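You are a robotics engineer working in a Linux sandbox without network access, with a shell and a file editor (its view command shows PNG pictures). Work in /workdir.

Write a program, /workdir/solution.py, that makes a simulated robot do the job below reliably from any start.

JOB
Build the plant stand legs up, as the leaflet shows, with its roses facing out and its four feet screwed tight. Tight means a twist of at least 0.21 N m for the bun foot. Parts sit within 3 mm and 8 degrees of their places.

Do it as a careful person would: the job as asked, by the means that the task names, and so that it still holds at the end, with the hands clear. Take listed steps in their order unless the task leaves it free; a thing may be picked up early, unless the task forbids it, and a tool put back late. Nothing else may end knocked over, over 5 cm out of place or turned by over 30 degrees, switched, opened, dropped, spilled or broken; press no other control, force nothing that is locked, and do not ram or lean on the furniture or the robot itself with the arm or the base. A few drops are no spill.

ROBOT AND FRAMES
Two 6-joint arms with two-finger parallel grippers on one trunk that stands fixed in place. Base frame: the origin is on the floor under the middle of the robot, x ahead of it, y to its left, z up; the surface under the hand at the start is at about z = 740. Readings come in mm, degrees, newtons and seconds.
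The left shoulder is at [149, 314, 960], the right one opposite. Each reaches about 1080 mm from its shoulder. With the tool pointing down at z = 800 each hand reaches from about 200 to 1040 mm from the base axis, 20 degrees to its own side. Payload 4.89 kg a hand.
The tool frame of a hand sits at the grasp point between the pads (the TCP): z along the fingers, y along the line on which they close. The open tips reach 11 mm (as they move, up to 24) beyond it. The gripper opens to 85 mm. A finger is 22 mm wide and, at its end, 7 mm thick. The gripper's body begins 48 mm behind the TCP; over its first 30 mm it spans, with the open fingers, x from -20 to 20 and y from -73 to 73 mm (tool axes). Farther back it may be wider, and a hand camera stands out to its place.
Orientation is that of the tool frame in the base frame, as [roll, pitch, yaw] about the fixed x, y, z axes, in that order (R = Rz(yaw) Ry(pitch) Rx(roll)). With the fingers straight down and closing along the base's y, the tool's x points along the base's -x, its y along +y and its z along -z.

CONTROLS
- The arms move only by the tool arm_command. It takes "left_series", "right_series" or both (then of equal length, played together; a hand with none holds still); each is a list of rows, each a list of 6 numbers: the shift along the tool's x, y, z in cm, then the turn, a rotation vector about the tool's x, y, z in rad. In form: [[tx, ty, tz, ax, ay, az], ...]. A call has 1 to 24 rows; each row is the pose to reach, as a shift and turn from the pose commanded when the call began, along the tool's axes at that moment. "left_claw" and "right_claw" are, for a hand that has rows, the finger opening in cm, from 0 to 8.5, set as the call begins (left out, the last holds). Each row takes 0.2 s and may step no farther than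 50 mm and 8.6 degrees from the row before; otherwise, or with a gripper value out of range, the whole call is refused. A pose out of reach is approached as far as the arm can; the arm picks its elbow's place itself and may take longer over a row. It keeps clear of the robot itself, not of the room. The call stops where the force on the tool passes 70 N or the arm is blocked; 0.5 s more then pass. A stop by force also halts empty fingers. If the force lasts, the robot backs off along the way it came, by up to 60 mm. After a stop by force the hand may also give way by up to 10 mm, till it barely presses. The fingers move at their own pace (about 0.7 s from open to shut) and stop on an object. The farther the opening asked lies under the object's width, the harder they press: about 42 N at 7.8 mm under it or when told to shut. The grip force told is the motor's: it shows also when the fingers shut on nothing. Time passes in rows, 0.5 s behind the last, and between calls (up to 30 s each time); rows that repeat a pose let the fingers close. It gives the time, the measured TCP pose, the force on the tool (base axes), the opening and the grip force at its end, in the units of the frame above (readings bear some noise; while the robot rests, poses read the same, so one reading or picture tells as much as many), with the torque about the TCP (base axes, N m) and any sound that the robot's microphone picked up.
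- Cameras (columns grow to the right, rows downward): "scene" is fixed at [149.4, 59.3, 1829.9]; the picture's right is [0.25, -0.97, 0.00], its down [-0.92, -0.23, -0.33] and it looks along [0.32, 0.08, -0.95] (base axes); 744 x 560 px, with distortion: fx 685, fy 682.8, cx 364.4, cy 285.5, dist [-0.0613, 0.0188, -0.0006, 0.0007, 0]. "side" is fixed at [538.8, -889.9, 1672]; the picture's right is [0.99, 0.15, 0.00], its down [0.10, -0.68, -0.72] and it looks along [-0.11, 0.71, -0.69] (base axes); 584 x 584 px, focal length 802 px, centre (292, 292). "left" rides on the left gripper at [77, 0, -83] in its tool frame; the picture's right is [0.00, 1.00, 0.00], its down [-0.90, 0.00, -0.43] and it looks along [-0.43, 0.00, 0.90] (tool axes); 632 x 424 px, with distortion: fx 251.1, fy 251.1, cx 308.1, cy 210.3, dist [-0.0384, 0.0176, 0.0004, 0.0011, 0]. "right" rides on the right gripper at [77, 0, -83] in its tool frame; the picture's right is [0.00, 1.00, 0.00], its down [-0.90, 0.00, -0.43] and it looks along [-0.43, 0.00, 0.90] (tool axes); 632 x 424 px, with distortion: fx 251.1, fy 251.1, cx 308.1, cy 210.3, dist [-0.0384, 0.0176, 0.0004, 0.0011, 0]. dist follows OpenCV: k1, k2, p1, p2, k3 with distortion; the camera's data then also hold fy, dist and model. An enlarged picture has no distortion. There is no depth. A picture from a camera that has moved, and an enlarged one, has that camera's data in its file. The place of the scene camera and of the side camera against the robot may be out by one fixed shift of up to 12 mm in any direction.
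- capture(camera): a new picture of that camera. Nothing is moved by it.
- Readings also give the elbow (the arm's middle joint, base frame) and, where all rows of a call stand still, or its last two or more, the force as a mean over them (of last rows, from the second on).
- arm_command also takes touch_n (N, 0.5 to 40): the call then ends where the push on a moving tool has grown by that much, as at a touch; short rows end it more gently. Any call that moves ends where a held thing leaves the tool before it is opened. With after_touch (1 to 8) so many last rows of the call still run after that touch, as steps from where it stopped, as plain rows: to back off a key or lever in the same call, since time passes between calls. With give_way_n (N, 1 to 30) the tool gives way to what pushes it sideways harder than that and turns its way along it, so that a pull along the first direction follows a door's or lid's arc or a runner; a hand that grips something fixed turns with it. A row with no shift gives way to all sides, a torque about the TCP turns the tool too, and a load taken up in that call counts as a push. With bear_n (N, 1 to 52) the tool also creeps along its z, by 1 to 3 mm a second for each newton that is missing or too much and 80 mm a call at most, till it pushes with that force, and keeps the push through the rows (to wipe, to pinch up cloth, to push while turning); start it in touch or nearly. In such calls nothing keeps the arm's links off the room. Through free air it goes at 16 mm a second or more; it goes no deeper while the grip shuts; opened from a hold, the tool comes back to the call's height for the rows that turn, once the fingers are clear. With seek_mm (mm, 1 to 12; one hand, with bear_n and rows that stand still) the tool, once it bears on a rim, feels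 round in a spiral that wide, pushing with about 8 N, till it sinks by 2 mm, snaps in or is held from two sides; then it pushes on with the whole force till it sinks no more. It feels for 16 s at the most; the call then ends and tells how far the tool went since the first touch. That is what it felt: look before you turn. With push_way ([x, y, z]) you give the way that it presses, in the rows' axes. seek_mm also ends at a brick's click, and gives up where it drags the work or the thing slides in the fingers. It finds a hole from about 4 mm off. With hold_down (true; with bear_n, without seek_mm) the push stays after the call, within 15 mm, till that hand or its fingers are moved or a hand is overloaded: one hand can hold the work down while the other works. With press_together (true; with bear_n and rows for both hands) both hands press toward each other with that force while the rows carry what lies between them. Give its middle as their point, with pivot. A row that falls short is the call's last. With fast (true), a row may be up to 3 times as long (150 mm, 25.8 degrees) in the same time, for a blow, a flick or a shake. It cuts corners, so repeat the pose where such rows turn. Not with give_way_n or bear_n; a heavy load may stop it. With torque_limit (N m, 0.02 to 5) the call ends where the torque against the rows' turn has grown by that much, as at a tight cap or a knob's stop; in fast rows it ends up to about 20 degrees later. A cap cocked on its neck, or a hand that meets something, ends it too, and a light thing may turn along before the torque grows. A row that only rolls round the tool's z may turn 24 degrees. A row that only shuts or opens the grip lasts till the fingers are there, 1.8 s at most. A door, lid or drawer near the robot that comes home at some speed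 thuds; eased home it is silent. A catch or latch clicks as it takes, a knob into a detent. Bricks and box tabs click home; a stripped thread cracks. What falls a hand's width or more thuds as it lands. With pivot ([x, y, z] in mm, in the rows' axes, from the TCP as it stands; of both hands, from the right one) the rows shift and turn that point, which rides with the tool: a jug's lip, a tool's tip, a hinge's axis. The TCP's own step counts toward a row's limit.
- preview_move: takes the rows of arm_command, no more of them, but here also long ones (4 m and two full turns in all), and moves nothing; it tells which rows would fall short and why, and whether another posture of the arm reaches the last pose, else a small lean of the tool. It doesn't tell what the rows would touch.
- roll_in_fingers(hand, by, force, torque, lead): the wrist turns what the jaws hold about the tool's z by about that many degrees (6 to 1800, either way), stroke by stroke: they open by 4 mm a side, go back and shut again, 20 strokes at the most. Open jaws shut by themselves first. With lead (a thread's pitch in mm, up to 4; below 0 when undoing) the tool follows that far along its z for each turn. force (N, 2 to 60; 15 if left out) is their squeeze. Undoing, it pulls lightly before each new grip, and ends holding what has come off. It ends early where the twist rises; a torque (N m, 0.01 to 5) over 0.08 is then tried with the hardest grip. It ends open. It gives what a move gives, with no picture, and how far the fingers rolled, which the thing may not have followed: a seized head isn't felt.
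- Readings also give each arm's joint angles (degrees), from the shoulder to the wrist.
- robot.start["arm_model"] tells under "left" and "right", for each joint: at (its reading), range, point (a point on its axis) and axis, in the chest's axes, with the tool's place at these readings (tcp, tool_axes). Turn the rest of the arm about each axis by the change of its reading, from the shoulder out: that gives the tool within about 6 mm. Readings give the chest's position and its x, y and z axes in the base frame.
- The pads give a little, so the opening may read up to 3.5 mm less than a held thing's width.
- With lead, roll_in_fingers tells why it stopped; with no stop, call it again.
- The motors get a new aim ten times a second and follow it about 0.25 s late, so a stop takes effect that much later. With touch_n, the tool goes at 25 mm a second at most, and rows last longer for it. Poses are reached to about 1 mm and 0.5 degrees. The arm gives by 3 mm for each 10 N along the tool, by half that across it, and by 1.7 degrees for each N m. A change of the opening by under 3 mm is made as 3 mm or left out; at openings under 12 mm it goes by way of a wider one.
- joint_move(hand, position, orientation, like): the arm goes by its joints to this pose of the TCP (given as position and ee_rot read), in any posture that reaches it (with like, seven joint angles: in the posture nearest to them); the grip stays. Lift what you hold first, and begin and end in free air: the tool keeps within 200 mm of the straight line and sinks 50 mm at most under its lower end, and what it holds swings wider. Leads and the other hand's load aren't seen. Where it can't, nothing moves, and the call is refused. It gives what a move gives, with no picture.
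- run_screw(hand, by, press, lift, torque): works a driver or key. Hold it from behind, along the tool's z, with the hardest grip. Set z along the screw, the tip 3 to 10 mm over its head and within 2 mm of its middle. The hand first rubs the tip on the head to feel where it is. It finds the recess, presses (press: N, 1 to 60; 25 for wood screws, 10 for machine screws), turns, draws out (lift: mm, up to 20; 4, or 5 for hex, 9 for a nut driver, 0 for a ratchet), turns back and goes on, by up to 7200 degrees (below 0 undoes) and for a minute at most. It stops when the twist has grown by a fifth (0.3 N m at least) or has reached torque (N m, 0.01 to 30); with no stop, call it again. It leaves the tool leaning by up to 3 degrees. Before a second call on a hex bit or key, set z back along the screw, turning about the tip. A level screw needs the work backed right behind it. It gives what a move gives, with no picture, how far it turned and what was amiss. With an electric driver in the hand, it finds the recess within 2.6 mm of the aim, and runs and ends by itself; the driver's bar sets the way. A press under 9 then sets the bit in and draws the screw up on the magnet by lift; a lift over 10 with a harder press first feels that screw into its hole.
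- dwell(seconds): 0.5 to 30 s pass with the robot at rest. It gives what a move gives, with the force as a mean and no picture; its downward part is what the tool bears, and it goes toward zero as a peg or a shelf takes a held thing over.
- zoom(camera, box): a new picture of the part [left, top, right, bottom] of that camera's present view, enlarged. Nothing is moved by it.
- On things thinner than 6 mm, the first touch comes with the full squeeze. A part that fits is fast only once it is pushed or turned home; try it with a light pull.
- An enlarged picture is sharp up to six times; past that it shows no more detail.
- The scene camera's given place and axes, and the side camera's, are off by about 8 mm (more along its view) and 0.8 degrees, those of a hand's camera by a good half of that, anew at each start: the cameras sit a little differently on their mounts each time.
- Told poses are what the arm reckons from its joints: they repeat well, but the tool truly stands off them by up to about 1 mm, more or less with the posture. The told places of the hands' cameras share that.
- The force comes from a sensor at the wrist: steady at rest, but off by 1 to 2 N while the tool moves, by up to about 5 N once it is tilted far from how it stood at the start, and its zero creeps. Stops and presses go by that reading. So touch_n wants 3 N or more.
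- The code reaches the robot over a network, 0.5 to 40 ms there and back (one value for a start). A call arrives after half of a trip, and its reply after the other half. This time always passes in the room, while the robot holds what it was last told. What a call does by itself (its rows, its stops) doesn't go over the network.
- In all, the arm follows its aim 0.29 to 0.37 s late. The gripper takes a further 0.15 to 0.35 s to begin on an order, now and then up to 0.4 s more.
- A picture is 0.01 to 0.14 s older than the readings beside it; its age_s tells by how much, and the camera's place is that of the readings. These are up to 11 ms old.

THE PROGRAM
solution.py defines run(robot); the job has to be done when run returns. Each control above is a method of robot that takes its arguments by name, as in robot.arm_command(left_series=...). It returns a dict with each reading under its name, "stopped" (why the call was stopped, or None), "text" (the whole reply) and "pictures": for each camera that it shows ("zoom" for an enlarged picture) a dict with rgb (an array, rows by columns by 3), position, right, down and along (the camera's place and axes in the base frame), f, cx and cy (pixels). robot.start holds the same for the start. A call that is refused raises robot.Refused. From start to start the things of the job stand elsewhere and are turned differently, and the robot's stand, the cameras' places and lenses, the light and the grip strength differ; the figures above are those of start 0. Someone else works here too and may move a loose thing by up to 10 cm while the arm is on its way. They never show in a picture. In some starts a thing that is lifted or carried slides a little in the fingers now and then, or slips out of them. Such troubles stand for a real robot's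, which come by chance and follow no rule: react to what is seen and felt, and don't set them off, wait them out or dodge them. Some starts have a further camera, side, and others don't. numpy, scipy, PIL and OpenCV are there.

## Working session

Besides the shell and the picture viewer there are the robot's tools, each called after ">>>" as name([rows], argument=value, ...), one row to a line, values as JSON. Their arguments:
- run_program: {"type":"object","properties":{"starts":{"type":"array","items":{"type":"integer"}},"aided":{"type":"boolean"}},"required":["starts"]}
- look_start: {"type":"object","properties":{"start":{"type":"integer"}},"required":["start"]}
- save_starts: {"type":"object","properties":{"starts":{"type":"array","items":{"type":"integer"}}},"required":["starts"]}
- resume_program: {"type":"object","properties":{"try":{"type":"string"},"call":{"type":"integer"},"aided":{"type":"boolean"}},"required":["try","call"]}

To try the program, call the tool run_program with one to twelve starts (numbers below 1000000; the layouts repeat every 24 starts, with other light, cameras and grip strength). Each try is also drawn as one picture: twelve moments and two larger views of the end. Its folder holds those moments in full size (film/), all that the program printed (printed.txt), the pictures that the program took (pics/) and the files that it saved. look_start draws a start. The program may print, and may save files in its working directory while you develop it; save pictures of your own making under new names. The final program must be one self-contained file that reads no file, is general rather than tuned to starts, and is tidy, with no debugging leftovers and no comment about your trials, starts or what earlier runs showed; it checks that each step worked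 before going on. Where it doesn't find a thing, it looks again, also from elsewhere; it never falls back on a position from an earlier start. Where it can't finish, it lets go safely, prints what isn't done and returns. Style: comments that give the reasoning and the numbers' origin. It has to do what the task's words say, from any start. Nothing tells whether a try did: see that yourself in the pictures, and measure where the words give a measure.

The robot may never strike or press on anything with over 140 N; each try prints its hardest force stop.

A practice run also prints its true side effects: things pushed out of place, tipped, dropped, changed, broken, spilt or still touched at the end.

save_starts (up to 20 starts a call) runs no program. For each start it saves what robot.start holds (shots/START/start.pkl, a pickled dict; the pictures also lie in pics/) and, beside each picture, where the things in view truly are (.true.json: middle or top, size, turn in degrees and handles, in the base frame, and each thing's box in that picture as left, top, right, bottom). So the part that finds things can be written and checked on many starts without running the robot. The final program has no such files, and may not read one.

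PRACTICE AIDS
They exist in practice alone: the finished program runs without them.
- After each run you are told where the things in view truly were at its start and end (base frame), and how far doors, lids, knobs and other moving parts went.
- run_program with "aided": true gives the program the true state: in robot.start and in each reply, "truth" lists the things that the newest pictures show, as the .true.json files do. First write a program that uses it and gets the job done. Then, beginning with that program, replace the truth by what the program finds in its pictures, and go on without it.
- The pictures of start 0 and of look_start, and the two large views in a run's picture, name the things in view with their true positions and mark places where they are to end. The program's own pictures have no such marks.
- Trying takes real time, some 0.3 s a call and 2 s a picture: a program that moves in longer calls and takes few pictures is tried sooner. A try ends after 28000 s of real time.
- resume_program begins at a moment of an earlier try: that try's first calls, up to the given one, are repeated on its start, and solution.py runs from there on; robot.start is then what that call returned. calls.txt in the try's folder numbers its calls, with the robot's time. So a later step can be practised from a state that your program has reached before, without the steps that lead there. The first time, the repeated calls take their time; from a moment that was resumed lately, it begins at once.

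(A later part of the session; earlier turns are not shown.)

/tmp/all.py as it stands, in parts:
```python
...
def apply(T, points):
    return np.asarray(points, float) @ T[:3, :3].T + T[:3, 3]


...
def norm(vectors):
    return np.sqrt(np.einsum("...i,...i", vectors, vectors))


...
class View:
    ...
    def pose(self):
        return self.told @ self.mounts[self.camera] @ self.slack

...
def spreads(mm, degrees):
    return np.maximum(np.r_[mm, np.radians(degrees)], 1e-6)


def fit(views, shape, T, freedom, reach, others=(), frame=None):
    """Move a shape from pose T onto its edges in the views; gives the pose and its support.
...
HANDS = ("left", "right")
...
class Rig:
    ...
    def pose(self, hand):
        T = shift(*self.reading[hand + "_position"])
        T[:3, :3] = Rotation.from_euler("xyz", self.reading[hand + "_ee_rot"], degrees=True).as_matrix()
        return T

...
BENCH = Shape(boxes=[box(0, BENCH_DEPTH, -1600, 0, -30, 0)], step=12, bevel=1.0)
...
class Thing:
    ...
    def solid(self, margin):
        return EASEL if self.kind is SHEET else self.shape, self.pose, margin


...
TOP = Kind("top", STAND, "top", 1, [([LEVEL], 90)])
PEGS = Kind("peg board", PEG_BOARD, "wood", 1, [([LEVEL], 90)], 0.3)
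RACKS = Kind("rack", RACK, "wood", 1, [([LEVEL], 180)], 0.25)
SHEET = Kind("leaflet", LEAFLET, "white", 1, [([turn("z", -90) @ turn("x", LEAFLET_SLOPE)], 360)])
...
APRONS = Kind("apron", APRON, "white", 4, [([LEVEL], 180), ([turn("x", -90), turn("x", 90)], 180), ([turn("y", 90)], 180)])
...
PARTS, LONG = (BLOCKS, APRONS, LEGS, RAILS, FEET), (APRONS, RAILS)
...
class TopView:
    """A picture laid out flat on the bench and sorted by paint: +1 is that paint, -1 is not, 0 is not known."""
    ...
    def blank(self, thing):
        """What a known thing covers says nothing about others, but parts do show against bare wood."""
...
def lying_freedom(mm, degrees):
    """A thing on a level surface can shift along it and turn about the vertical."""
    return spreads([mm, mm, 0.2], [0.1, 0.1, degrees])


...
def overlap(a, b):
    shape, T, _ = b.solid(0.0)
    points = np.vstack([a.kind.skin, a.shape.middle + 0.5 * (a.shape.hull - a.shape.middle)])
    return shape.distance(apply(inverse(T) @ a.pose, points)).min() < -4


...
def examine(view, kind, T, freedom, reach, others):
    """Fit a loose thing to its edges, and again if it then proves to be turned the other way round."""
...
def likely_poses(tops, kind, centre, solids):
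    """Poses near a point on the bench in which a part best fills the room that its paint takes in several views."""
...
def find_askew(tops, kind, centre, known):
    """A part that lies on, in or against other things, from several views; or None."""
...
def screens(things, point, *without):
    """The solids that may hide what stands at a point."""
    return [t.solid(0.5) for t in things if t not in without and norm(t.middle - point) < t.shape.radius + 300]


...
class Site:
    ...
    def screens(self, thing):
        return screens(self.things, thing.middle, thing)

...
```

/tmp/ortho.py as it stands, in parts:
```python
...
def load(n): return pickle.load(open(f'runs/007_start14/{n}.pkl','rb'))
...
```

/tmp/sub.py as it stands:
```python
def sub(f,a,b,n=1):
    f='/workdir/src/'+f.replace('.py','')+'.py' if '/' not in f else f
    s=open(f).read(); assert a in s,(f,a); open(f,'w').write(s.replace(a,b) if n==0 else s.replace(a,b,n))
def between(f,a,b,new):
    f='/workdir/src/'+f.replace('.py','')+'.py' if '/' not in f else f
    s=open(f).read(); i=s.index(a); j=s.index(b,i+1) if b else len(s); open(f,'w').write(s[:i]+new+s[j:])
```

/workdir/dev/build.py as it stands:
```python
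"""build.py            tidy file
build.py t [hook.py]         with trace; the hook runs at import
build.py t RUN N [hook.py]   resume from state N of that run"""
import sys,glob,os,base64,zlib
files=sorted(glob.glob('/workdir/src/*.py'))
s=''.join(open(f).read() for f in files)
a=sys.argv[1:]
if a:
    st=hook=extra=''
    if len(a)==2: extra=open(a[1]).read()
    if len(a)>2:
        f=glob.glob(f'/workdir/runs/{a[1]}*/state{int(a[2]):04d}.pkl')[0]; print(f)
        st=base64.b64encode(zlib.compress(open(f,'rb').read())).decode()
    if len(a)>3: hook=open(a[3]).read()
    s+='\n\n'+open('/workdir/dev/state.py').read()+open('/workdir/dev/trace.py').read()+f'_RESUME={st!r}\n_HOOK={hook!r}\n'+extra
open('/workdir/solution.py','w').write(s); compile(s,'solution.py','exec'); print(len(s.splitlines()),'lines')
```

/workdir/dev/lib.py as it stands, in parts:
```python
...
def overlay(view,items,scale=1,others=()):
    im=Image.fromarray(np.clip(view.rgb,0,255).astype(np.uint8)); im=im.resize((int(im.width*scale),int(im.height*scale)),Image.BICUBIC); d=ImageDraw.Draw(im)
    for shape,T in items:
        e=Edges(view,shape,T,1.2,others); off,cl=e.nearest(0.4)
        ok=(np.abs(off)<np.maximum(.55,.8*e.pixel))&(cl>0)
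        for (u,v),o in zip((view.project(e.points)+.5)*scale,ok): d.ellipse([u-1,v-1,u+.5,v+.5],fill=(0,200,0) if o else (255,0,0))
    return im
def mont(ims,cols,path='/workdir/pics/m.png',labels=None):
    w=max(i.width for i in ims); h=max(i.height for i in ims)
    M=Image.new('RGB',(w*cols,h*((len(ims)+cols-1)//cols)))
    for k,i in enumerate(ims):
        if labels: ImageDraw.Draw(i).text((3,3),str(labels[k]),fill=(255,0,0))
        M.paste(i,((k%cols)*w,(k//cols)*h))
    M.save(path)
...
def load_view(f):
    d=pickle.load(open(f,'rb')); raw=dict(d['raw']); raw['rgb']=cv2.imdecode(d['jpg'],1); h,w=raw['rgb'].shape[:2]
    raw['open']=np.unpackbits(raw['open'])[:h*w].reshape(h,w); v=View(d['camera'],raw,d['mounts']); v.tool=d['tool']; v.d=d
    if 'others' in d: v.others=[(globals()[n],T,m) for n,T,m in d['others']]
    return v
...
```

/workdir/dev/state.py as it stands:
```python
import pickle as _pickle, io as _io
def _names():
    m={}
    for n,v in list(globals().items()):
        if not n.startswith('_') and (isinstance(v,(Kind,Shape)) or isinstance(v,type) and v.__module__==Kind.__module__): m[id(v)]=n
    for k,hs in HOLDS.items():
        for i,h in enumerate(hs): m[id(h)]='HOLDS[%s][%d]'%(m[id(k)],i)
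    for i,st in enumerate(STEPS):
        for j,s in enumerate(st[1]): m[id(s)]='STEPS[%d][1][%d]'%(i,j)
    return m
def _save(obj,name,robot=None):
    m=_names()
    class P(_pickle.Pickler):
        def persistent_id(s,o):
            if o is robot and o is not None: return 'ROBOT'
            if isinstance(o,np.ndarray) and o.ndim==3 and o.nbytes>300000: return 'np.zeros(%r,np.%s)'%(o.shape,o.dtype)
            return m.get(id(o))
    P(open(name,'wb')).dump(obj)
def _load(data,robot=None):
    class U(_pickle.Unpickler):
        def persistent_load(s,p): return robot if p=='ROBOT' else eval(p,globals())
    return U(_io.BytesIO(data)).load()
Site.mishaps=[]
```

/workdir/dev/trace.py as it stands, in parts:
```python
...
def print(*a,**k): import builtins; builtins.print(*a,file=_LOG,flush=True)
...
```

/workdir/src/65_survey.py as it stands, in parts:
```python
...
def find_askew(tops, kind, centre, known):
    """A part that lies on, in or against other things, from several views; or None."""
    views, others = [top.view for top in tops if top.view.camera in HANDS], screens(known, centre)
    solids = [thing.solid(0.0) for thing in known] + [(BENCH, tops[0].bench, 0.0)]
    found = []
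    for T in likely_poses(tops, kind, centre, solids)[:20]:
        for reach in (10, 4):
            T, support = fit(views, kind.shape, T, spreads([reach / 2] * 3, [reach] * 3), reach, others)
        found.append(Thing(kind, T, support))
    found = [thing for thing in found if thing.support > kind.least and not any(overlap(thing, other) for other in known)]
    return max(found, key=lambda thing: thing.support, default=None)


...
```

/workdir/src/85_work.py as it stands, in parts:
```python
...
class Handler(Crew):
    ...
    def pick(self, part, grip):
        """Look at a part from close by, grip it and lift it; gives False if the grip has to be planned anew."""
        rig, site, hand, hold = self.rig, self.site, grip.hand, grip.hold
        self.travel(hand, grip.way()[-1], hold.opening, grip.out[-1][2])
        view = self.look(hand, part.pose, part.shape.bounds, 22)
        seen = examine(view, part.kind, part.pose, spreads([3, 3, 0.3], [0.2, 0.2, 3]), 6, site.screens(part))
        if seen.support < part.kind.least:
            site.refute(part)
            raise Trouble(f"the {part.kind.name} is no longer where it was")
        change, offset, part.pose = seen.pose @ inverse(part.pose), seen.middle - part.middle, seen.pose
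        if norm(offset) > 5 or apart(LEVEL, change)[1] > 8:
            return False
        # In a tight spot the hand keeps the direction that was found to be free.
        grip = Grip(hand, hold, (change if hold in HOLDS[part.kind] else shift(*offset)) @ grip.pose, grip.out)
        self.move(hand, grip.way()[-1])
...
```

```bash
cd /workdir; cat /tmp/ak.py; python3 /tmp/ak.py 2>&1 | cut -c1-250 | tail -40; cat src/30_vision.py
```

```text
import sys; sys.path.insert(0,'/workdir/dev')
from lib import *
K={k.name:k for k in (TOP,PEGS,RACKS,SHEET)+PARTS}
for f in sorted(glob.glob('/workdir/runs/*/ask*.pkl')):
    d=pickle.load(open(f,'rb')); things=[Thing(K[n],T) for n,T in d['things']]
    miss=[t for t in d['truth'] or () for w in d['wanted'] if w.split()[-1] in t['name'] and not any(x.kind.name==w and norm(x.middle-t['centre'])<12 for x in things)]
    print(f.split('runs/')[1],d['views'],d['centre'].round(),d['wanted'],[(t['name'],np.round(t['centre']).tolist(),t['tilt'],round(norm((t['centre']-d['centre'])[:2]))) for t in miss])
030_start24/ask0332.pkl [323, 326, 328, 330, 332] [ 686. -110.  742.] [] []
030_start24/ask0555.pkl [545, 549, 551, 553, 555] [ 686. -110.  742.] ['apron'] [('rose apron', [655.0, -116.0, 800.0], 90, 32)]
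030_start24/ask0564.pkl [545, 558, 560, 562, 564] [709. -26. 742.] ['apron'] [('rose apron', [655.0, -116.0, 800.0], 90, 105)]
030_start24/ask0573.pkl [545, 567, 569, 571, 573] [ 694. -354.  742.] ['apron'] [('rose apron', [655.0, -116.0, 800.0], 90, 241)]
030_start24/ask0581.pkl [545, 577, 579, 581] [ 285. -391.  741.] [] []
030_start32/ask0455.pkl [446, 449, 451, 453, 455] [ 969. -354.  741.] ['apron'] [('rose apron', [558.0, -185.0, 755.0], 114, 444)]
030_start32/ask0464.pkl [446, 458, 460, 462, 464] [ 678. -381.  741.] ['apron'] [('rose apron', [558.0, -185.0, 755.0], 114, 230)]
030_start32/ask0486.pkl [480, 484, 486] [ 563. -173.  741.] [] []
030_start32/ask0505.pkl [499, 503, 505] [ 562. -173.  741.] [] []
030_start32/ask0524.pkl [518, 522, 524] [ 559. -170.  741.] [] []
030_start32/ask0567.pkl [559, 561, 563, 565, 567] [ 557. -194.  741.] [] []
030_start32/ask0593.pkl [584, 587, 589, 591, 593] [ 969. -354.  741.] ['apron'] [('rose apron', [558.0, -185.0, 755.0], 114, 444)]
030_start32/ask0602.pkl [584, 596, 598, 600, 602] [ 678. -381.  741.] ['apron'] [('rose apron', [558.0, -185.0, 755.0], 114, 230)]
030_start32/ask0624.pkl [618, 622, 624] [ 563. -173.  741.] [] []
030_start42/ask0450.pkl [442, 444, 446, 448, 450] [707. 186. 740.] ['leg'] [('turned leg', [487.0, 102.0, 15.0], 93, 236)]
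030_start42/ask0459.pkl [442, 453, 455, 457, 459] [502. 198. 740.] ['leg'] [('turned leg', [487.0, 102.0, 15.0], 93, 97)]
030_start42/ask0472.pkl [442, 466, 468, 470, 472] [ 615. -364.  740.] ['leg'] [('turned leg', [487.0, 102.0, 15.0], 93, 483)]
030_start42/ask0481.pkl [442, 475, 477, 479, 481] [ 943. -295.  740.] ['leg'] [('turned leg', [487.0, 102.0, 15.0], 93, 605)]
030_start42/ask0489.pkl [442, 483, 485, 487, 489] [954.  -9. 740.] ['leg'] [('turned leg', [487.0, 102.0, 15.0], 93, 480)]
030_start42/ask0498.pkl [442, 492, 494, 496, 498] [ 880. -392.  740.] ['leg'] [('turned leg', [487.0, 102.0, 15.0], 93, 631)]

# ---------------------------------------------------------------- pictures and edge fitting

class View:
    """A picture with its camera. `mounts` holds each camera's measured offset from its told place."""

    def __init__(self, camera, picture, mounts):
        self.camera, self.mounts = camera, mounts
        self.rgb = cv2.GaussianBlur(picture["rgb"].astype(np.float32), (0, 0), 0.8)
        self.open = picture.get("open", np.ones(self.rgb.shape[:2], np.uint8))
        self.focal = np.array([picture["f"], picture.get("fy", picture["f"])])
        # Picture coordinates count from the first pixel's corner, array indices from its middle.
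        self.centre = np.array([picture["cx"], picture["cy"]]) - 0.5
        self.lens = picture.get("dist")
        self.told = shift(*picture["position"])
        axes = np.c_[picture["right"], picture["down"], picture["along"]]
        self.told[:3, :3] = Rotation.from_matrix(axes).as_matrix()
        self.slack = np.eye(4)

    @property
    def pose(self):
        return self.told @ self.mounts[self.camera] @ self.slack

    @property
    def eye(self):
        return self.pose[:3, 3]

    def project(self, points):
        q = apply(inverse(self.pose), points)
        xy = q[..., :2] / np.maximum(q[..., 2:], 1.0)
        if self.lens is not None:
            k1, k2, p1, p2, k3 = self.lens
            x, y = np.clip(xy[..., 0], -3, 3), np.clip(xy[..., 1], -3, 3)
            r = x * x + y * y
            gain = 1 + r * (k1 + r * (k2 + r * k3))
            xy = np.stack([x * gain + 2 * p1 * x * y + p2 * (r + 2 * x * x),
                           y * gain + p1 * (r + 2 * y * y) + 2 * p2 * x * y], -1)
        return xy * self.focal + self.centre

    def shows(self, points, border=3):
        uv = self.project(points)
        return np.all((uv >= border) & (uv < np.array(self.rgb.shape[1::-1]) - 1 - border), -1)

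    def clear(self, points):
        """Which points are in the picture and not behind the robot."""
        uv = np.clip(np.rint(self.project(points)), 0, np.array(self.open.shape[::-1]) - 1).astype(int)
        return self.shows(points) & (self.open[uv[..., 1], uv[..., 0]] > 0)

    def cover(self, points):
        """Mark the outline round these points as hidden by the robot."""
        points = points[apply(inverse(self.pose), points)[:, 2] > 10]
        if len(points) > 2:
            cv2.fillConvexPoly(self.open, cv2.convexHull(np.rint(self.project(points)).astype(np.int32)), 0)

    def cover_fingers(self, opening, margin):
        """For a hand's camera: mark its own fingers, and nothing else, as in the way."""
        self.open[:] = 1
        for b in finger_boxes(opening):
            self.cover(apply(self.tool, corners(b + [[-margin], [margin]])))

    def colours(self, points):
        """Colours at a two-dimensional array of points."""
        uv = self.project(points).astype(np.float32)
        return cv2.remap(self.rgb, uv[..., 0], uv[..., 1], cv2.INTER_LINEAR, borderMode=cv2.BORDER_REPLICATE)

    def pixel(self, points):
        """Size of a pixel at these points."""
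        return apply(inverse(self.pose), points)[..., 2] / self.focal[0]


def in_sight(eye, points, solids):
    """Which points no solid (shape, pose, margin) hides from the eye."""
    rays, depth = unit(eye - points), norm(eye - points)
    free = np.ones(len(points), bool)
    for shape, T, margin in solids:
        offset = apply(T, shape.middle) - points
        along = np.sum(offset * rays, 1)
        reach = shape.radius + max(margin, 0)
        near = free & (norm(offset - along[:, None] * rays) < reach) & (along > -reach)
        if not near.any():
            continue
        # March from where each ray enters the shape's bounding box, in strides that cannot skip a rod.
        U = inverse(T)
        p, d = apply(U, points[near]), rays[near] @ U[:3, :3].T
        grown = shape.bounds + max(margin, 0) * np.array([[-1], [1]])
        t = (grown[:, None] - p) / np.where(np.abs(d) < 1e-9, 1e-9, d)
        first, last = np.maximum(t.min(0).max(1), 0), np.minimum(t.max(0).min(1), depth[near] - 15)
        cut = last > first
        if cut.any():
            first, last = first[cut, None], last[cut, None]
            steps = first + (last - first) * np.linspace(0, 1, int((last - first).max() / 3) + 4)
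            blocked = shape.distance(p[cut, None] + steps[..., None] * d[cut, None]).min(1) < margin
            free[np.flatnonzero(near)[cut][blocked]] = False
    return free


class Edges:
    """The lines of a shape that a view should show, and the picture's contrast across each of them."""

    def __init__(self, view, shape, T, reach, others=()):
        points, tangents = shape.lines(apply(inverse(T), view.eye))
        points, tangents = apply(T, points), tangents @ T[:3, :3].T
        keep = view.clear(points)
        keep[keep] = in_sight(view.eye, points[keep], [(shape, T, -0.35), *others])
        across = np.cross(tangents, unit(view.eye - points))
        keep &= norm(across) > 0.25
        self.points, self.across, tangents = points[keep], unit(across[keep]), tangents[keep]
        self.pixel = view.pixel(self.points)
        if len(self.points) < 8:
            self.points, self.across, self.pixel = self.points[:0], self.across[:0], self.pixel[:0]
            self.offsets, self.contrast = np.linspace(-1, 1, 5), np.zeros((0, 5))
            return
        pixel = np.median(self.pixel)
        reach = max(reach, 3 * pixel)
        stride = max(pixel / 2, reach / 40)
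        self.offsets = np.arange(-int(reach / stride) - 2, int(reach / stride) + 3) * stride
        # Contrast is taken over about two pixels, and averaged along the line against the grain.
        gap = max(1, int(round(pixel / stride)))
        samples = self.points[:, None] + self.offsets[:, None] * self.across[:, None]
        slide = tangents[:, None] * min(1.5 * pixel, 0.7)
        colour = sum(view.colours(samples + k * slide) for k in (-1, 0, 1)) / 3
        self.contrast = np.zeros(samples.shape[:2])
        self.contrast[:, gap:-gap] = norm(colour[:, 2 * gap:] - colour[:, :-2 * gap]) / np.sqrt(3)

    def nearest(self, spread):
        """Offset of the likeliest edge at each point, and how clear it is (0 where there is none)."""
        c = self.contrast
        peak = np.zeros(c.shape, bool)
        # Under 5 grey levels a step is no more than the cameras' grain.
        peak[:, 1:-1] = (c[:, 1:-1] >= c[:, :-2]) & (c[:, 1:-1] > c[:, 2:]) & (c[:, 1:-1] > 5) & (c[:, :-2] * c[:, 2:] > 0)
        spread = np.maximum(spread, 1.2 * self.pixel)[:, None]
        merit = peak * np.sqrt(c) * np.exp(-0.5 * (self.offsets / spread) ** 2)
        rows, k = np.arange(len(c)), np.clip(merit.argmax(1), 1, c.shape[1] - 2)
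        low, mid, high = c[rows, k - 1], c[rows, k], c[rows, k + 1]
        fine = np.clip((low - high) / np.minimum(2 * (low - 2 * mid + high), -1e-6), -0.5, 0.5)
        offset = self.offsets[k] + fine * (self.offsets[1] - self.offsets[0])
        return offset, (merit[rows, k] > 0.02) * np.minimum(mid / 20, 1)

    def slopes(self, frame):
        """How far each edge moves across itself for a twist of the shape in that frame."""
        U = inverse(frame)
        across = self.across @ U[:3, :3].T
        return np.c_[across, np.cross(apply(U, self.points), across)]

    def equations(self, spread):
        """Offsets and their weights; edges far beyond the spread are taken for something else's."""
        offset, clear = self.nearest(spread)
        noise = np.hypot(0.12, 0.3 * self.pixel)
        return offset, clear / noise ** 2 / (1 + (offset / np.maximum(0.6 * spread, noise)) ** 2) ** 2

    def matches(self):
        """How well the picture shows each point's line where it should be, from 0 to 1."""
        offset, clear = self.nearest(0.4)
        return (np.abs(offset) < np.maximum(0.55, 0.8 * self.pixel)) * np.sqrt(clear)

    def support(self):
        return float(np.mean(self.matches())) if len(self.points) else 0.0

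    def lengths(self, view):
        """How many pixels of line the picture should show, and how many it does."""
        uv = view.project(self.points)
        spacing = (norm(uv[:, None] - uv) + 40 * np.eye(len(uv))).min(1, initial=40)
        return spacing.sum(), spacing @ self.matches()


def spreads(mm, degrees):
    return np.maximum(np.r_[mm, np.radians(degrees)], 1e-6)


def fit(views, shape, T, freedom, reach, others=(), frame=None):
    """Move a shape from pose T onto its edges in the views; gives the pose and its support.

    `freedom` says how far it may have shifted and turned, along the axes of `frame` (by default the
    base's axes at the shape's middle); `reach` is how far from T its edges are looked for.
    """
    frame = shift(*apply(T, shape.middle)) if frame is None else frame
    twist = np.zeros(6)

    def moved():
        return frame @ from_twist(twist) @ inverse(frame) @ T

    if reach > 2:
        twist = _best_jump([Edges(v, shape, T, 1.6 * reach, others) for v in views], frame, freedom, reach)
    for spread in [s for s in (4.0, 3.0, 2.2) if s < reach / 3] + [1.5, 1.0, 0.6, 0.4, 0.3]:
        normal, pull = np.diag(freedom ** -2), -twist / freedom ** 2
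        for view in views:
            edges = Edges(view, shape, moved(), 2.5 * spread, others)
            offset, weight = edges.equations(spread)
            slopes = edges.slopes(shift(*frame[:3, :3] @ twist[:3]) @ frame)
            # Neighbouring points err alike, so a view counts as some 30 separate readings.
            weight = weight * min(1, 30 / max(len(weight), 1))
            normal += slopes.T @ (slopes * weight[:, None])
            pull += slopes.T @ (offset * weight)
        twist = twist + np.linalg.solve(normal, pull)
    edges = [Edges(v, shape, moved(), 1.2, others) for v in views]
    count = sum(len(e.points) for e in edges)
    return moved(), sum(e.support() * len(e.points) for e in edges) / max(count, 20)


def _best_jump(edge_sets, frame, freedom, reach):
    """Try a grid of twists over the three freest directions; gives the one that meets most edges."""
    edge_sets = [e for e in edge_sets if len(e.points)]
    if not edge_sets:
        return np.zeros(6)
    slopes = [e.slopes(frame) for e in edge_sets]
    lever = np.maximum(np.percentile(np.abs(np.vstack(slopes)), 90, 0), 1e-3)
    span = np.minimum(2.5 * freedom * lever, reach)
    axes = [np.zeros(1)] * 6
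    for k in np.argsort(-span)[:3]:
        n = min(int(span[k] / 0.7), 8)
        axes[k] = np.linspace(-1, 1, 2 * n + 1) * (n > 0) * span[k] / lever[k]
    twists = np.stack(np.meshgrid(*axes, indexing="ij"), -1).reshape(-1, 6)
    merit = np.zeros(len(twists))
    for edges, slope in zip(edge_sets, slopes):
        stride = edges.offsets[1] - edges.offsets[0]
        strength = np.sqrt(np.clip(edges.contrast - 4, 0, 40)).astype(np.float32)
        width = 2 * int(max(0.35, reach / 20) / stride) + 1
        strength = cv2.dilate(strength, np.ones((1, width), np.uint8))
        rows = np.arange(0, len(slope), 1 + len(slope) // 250)
        at = np.rint((twists @ slope[rows].T - edges.offsets[0]) / stride).astype(int)
        merit += strength[rows, np.clip(at, 0, strength.shape[1] - 1)].mean(1) * len(slope)
    return twists[np.argmax(merit * (1 - 0.01 * np.sum((twists / freedom) ** 2, 1)))]


def adjust_mounts(views, things, mounts, doubts, table):
    """Refine the cameras' mounts, the things' places and the table's height together; gives that height.

    `things` are (shape, pose) lists that are changed in place; `doubts` maps each camera to be
    refined to how far off its mount may be.
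    """
    cameras = list(doubts)
    first_view = 6 * len(cameras)
    first_thing = first_view + 6 * len(views)
    # The arm stands off its told pose by up to 1 mm, which differs from view to view.
    view_doubts = [spreads([0.3] * 3, [0.03] * 3) if v.camera in HANDS else np.full(6, 1e-6) for v in views]
    doubt = np.concatenate([doubts[c] for c in cameras] + view_doubts + [[20, 20, 0.2]] * len(things) + [[1.0]])
    total = np.zeros(len(doubt))
    total[first_view:first_thing] = np.concatenate([to_twist(view.slack) for view in views])
    for spread in (2.0, 1.2, 0.7, 0.4, 0.3):
        normal, pull = np.diag(doubt ** -2), -total / doubt ** 2
        for (i, view), (j, (shape, T)) in itertools.product(enumerate(views), enumerate(things)):
            others = [(s, U, 0.5) for k, (s, U) in enumerate(things) if k != j]
            edges = Edges(view, shape, T, 2.5 * spread, others)
            offset, weight = edges.equations(spread)
            slopes = np.zeros((len(offset), len(doubt)))
            own = edges.slopes(shift(*T[:3, 3]))
            slopes[:, first_thing + 3 * j:first_thing + 3 * j + 3], slopes[:, -1] = own[:, [0, 1, 5]], own[:, 2]
            slopes[:, first_view + 6 * i:first_view + 6 * i + 6] = -edges.slopes(view.pose)
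            if view.camera in cameras:
                k = 6 * cameras.index(view.camera)
                slopes[:, k:k + 6] = -edges.slopes(view.pose)
            normal += slopes.T @ (slopes * weight[:, None]) / 5
            pull += slopes.T @ (offset * weight) / 5
        step = np.linalg.solve(normal, pull)
        total += step
        for k, camera in enumerate(cameras):
            mounts[camera] = mounts[camera] @ from_twist(step[6 * k:6 * k + 6])
        for i, view in enumerate(views):
            view.slack = view.slack @ from_twist(step[first_view + 6 * i:first_view + 6 * i + 6])
        for j, thing in enumerate(things):
            x, y, yaw = step[first_thing + 3 * j:first_thing + 3 * j + 3]
            at = thing[1][:3, 3]
            thing[1] = shift(*(at + [x, y, step[-1]])) @ turn("z", np.degrees(yaw)) @ shift(*-at) @ thing[1]
    return table + total[-1]
```

```bash
cd /workdir; cat > /tmp/ak2.py <<'E'
import sys; sys.path.insert(0,'/workdir/dev')
from lib import *
K={k.name:k for k in (TOP,PEGS,RACKS,SHEET)+PARTS}
def load_ask(f,kind):
    d=pickle.load(open(f,'rb')); things=[Thing(K[n],T) for n,T in d['things']]
    tr=[t for t in d['truth'] if kind.name.split()[-1] in t['name']]
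    t=min(tr,key=lambda t:norm((t['centre']-d['centre'])[:2])+1000*(t['tilt']%180<3))
    things=[x for x in things if not(x.kind is kind and norm(x.middle-t['centre'])<40)]
    views=[load_view(os.path.dirname(f)+'/v%04d_search.pkl'%n) for n in d['views']]
    tops=[TopView(v,d['bench']) for v in views]
    for top in tops:
        for x in things: top.blank(x)
    return d,things,t,tops
if __name__=='__main__':
  ims=[]
  for a in sys.argv[2:]:
    kind=globals()[sys.argv[1]]; r,n=a.split(':'); d,things,t,tops=load_ask(glob.glob(f'/workdir/runs/{r}/ask{int(n):04d}.pkl')[0],kind)
    t0=time.time(); solids=[x.solid(0.) for x in things]+[(BENCH,d['bench'],0.)]
    P=likely_poses(tops,kind,d['centre'],solids); print(a,t['centre'],t['tilt'],len(P),[(apply(T,kind.shape.middle)-t['centre']).round().tolist() for T in P[:5]],round(time.time()-t0))
    th=find_askew(tops,kind,d['centre'],things)
    print('  ->',th and (round(th.support,2),(th.middle-t['centre']).round(1),round(np.degrees(np.arccos(th.pose[2,2])))),round(time.time()-t0))
    T=th.pose if th else P[0] if P else None
    for top in tops[1:]: ims.append(overlay(top.view,[(kind.shape,T)] if T is not None else [],1))
  mont(ims,3)
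E
python3 /tmp/ak2.py APRONS 030_start24:555 030_start32:486 030_start32:567
```

```text
030_start24:555 [655.0, -116.0, 800.0] 90 11 [[2.0, -1.0, -4.0], [0.0, -1.0, -2.0], [-0.0, -1.0, -0.0], [0.0, -2.0, -3.0], [-0.0, -1.0, -1.0]] 1
  -> None 4
030_start32:486 [558.0, -185.0, 755.0] 114 31 [[-1.0, -1.0, 5.0], [0.0, -0.0, 7.0], [3.0, 3.0, 2.0], [-1.0, -9.0, 5.0], [3.0, 5.0, 2.0]] 1
  -> (0.83, array([ 0.7, -1.7,  2. ]), 114) 4
030_start32:567 [558.0, -185.0, 755.0] 114 37 [[-1.0, -10.0, 4.0], [-1.0, -8.0, 4.0], [-1.0, -9.0, 4.0], [-0.0, -7.0, 4.0], [-1.0, -6.0, 6.0]] 1
  -> (0.73, array([ 0.9, -1.1,  0.4]), 116) 6
```

View /workdir/pics/m.png

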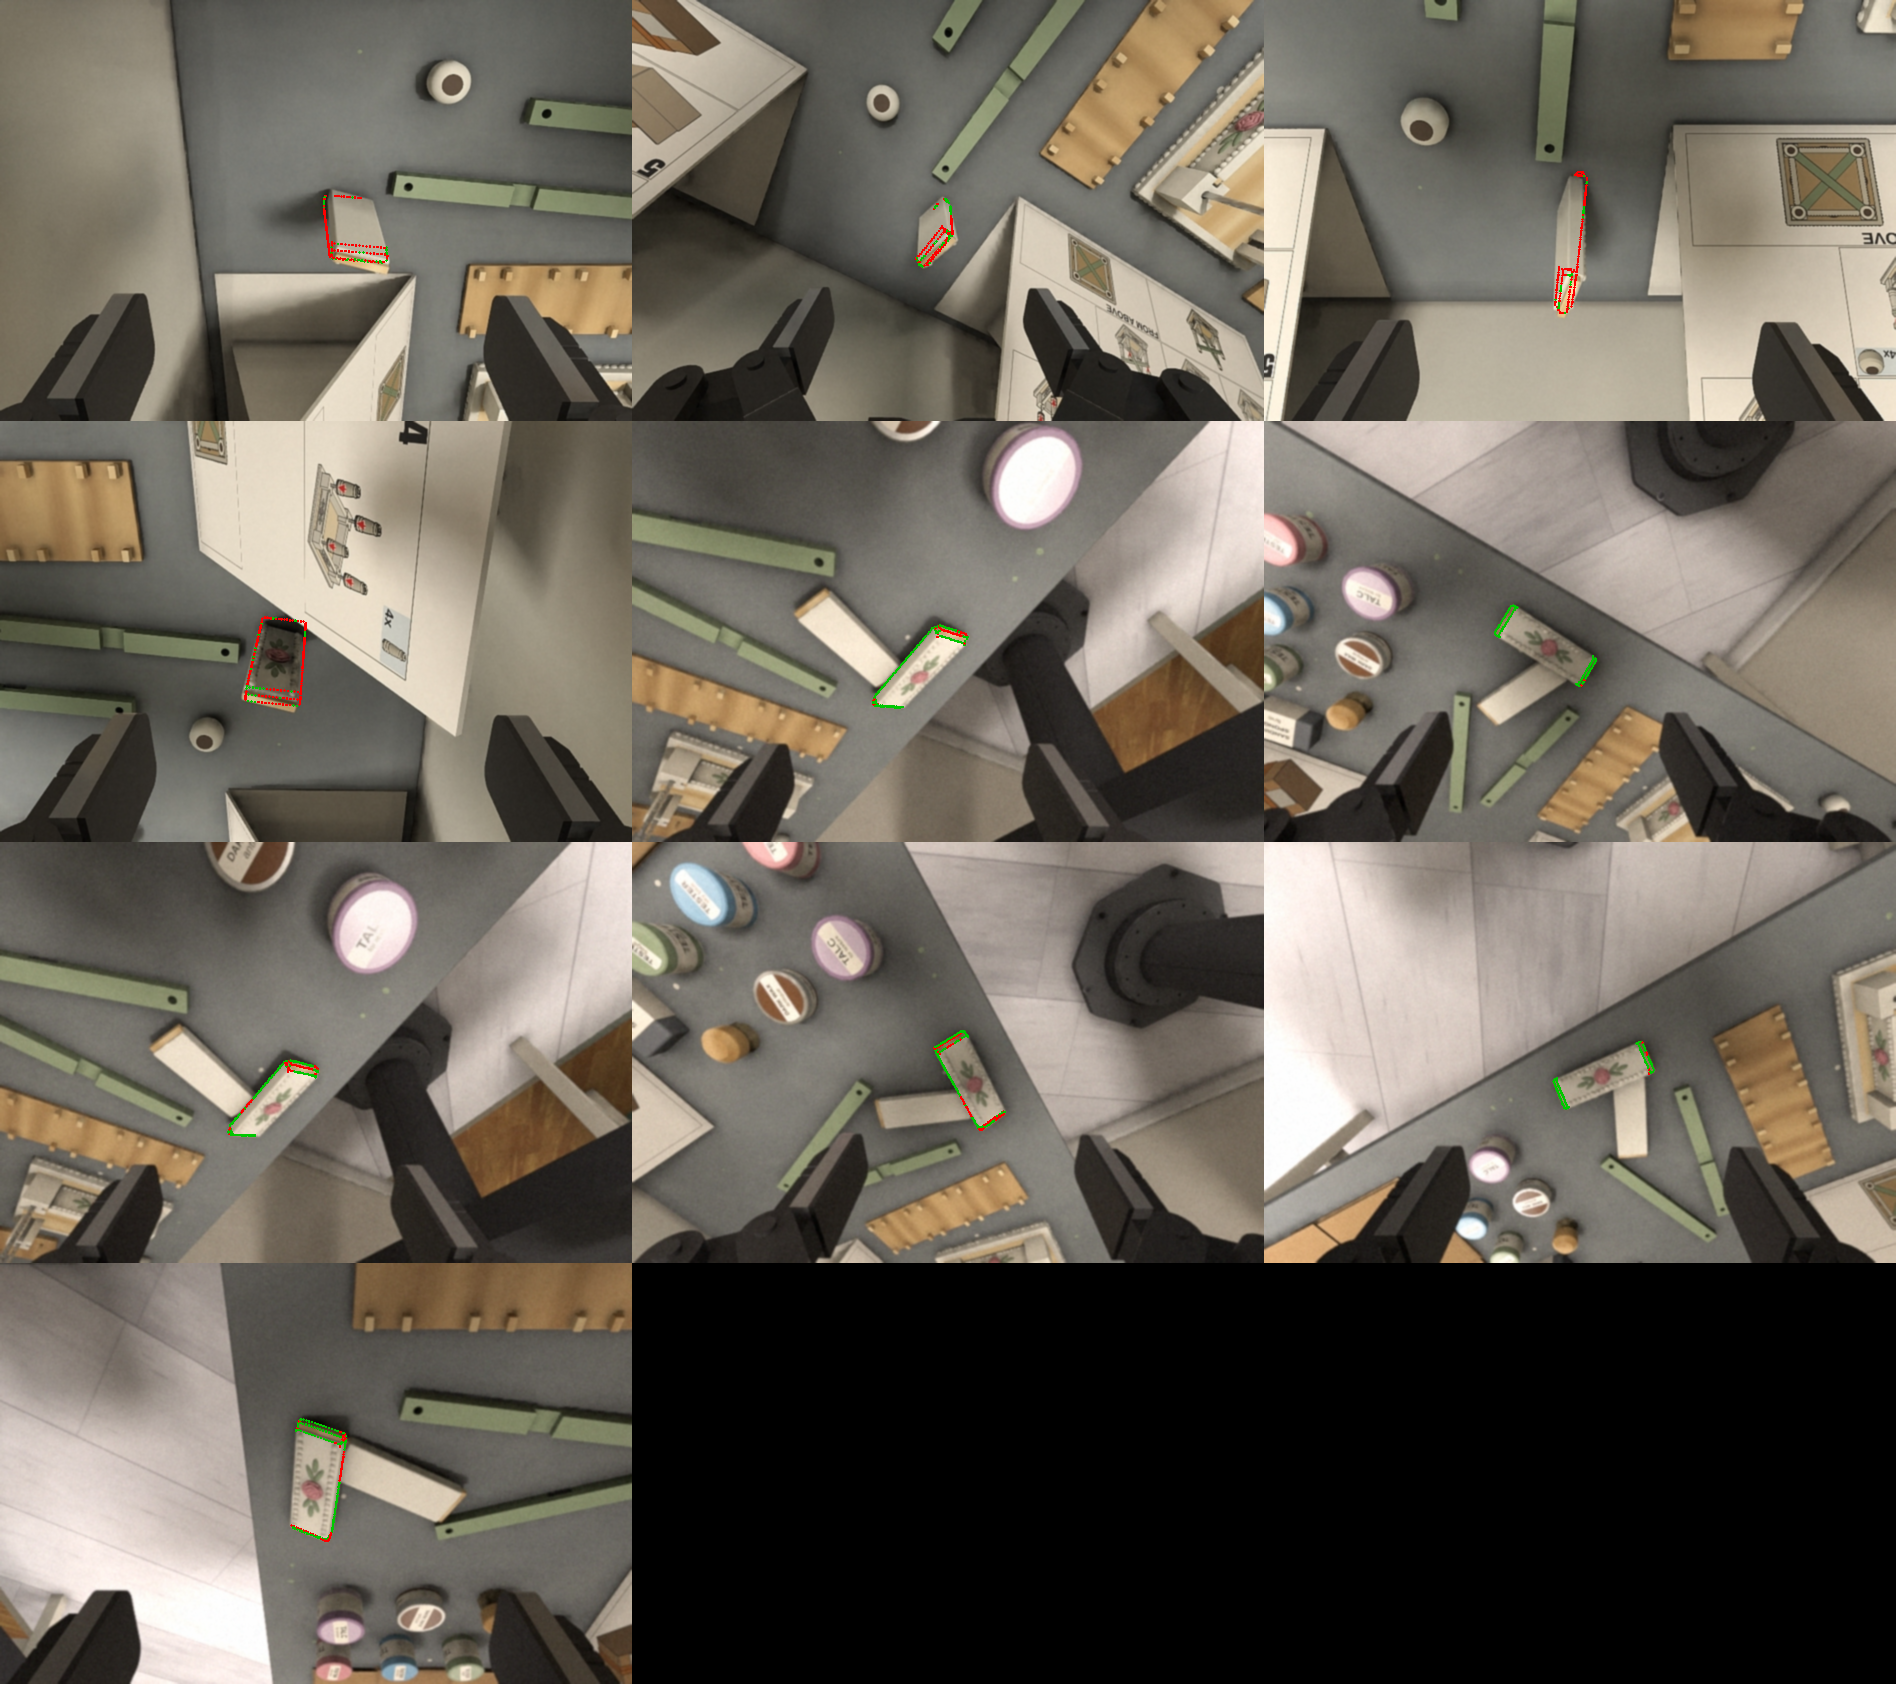

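```bash
cd /workdir; cat > /tmp/ak3.py <<'E'
exec(open('/tmp/ak2.py').read().split("if __name__")[0])
kind=APRONS; d,things,t,tops=load_ask('/workdir/runs/030_start24/ask0555.pkl',kind)
views, others = [top.view for top in tops if top.view.camera in HANDS], screens(things, d['centre'])
solids=[x.solid(0.) for x in things]+[(BENCH,d['bench'],0.)]
for T in likely_poses(tops, kind, d['centre'], solids)[:20]:
    for reach in (10, 4):
        T, support = fit(views, kind.shape, T, spreads([reach / 2] * 3, [reach] * 3), reach, others)
    th=Thing(kind,T,support); print(round(support,2),(th.middle-t['centre']).round(1),T[2,:3].round(2),[o.kind.name for o in things if overlap(th,o)])
print([(x.kind.name,x.pose[:3,3].round(),x.support) for x in things if x.kind is SHEET])
E
python3 /tmp/ak3.py
```

```text
0.47 [-0.9 -1.5 -2.7] [ 1.   -0.   -0.01] []
0.48 [-1.  -1.8 -1.5] [ 1.   -0.   -0.01] []
0.49 [ 1.8 -0.1  2. ] [ 1.   -0.    0.05] []
0.43 [-0.1 -2.  -2.1] [ 1.   -0.02 -0.04] []
0.39 [ 0.8 -1.  -1.7] [ 1.    0.01 -0.04] []
0.37 [ -1.   -2.1 -13.6] [-1.   -0.03  0.02] []
0.47 [-1.  -1.8 -2.2] [ 1.   -0.01 -0.01] []
0.37 [  0.5  -0.3 -12.3] [-1.    0.    0.03] []
0.38 [ 2.9  1.3 -1.6] [-1.   -0.01 -0.06] []
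0.27 [ 0.2  2.2 -2.7] [-0.99  0.02 -0.13] []
0.19 [-1.7 -0.5 -8. ] [-0.94 -0.04 -0.34] []
[('leaflet', array([592., 172., 742.]), 1.0)]
```

```bash
cd /workdir; python3 - <<'E'
import sys; sys.path.insert(0,'/tmp')
from sub import *
sub('65_survey','''    found = [thing for thing in found if thing.support > kind.least and not any(''','''    # The paint has already spoken for these poses, so the edges have less to prove.
    found = [thing for thing in found if thing.support > kind.least - 0.1 and not any(''')
sub('85_work','''        seen = examine(view, part.kind, part.pose, spreads([3, 3, 0.3], [0.2, 0.2, 3]), 6, site.screens(part))
        if seen.support < part.kind.least:''','''        freedom = spreads([2, 2, 1], [1, 1, 2]) if part.askew else lying_freedom(3, 3)
        seen = examine(view, part.kind, part.pose, freedom, 6, site.screens(part))
        if seen.support < part.kind.least - 0.1 * part.askew:''')
E
python3 dev/build.py t
```

```text
2942 lines
```

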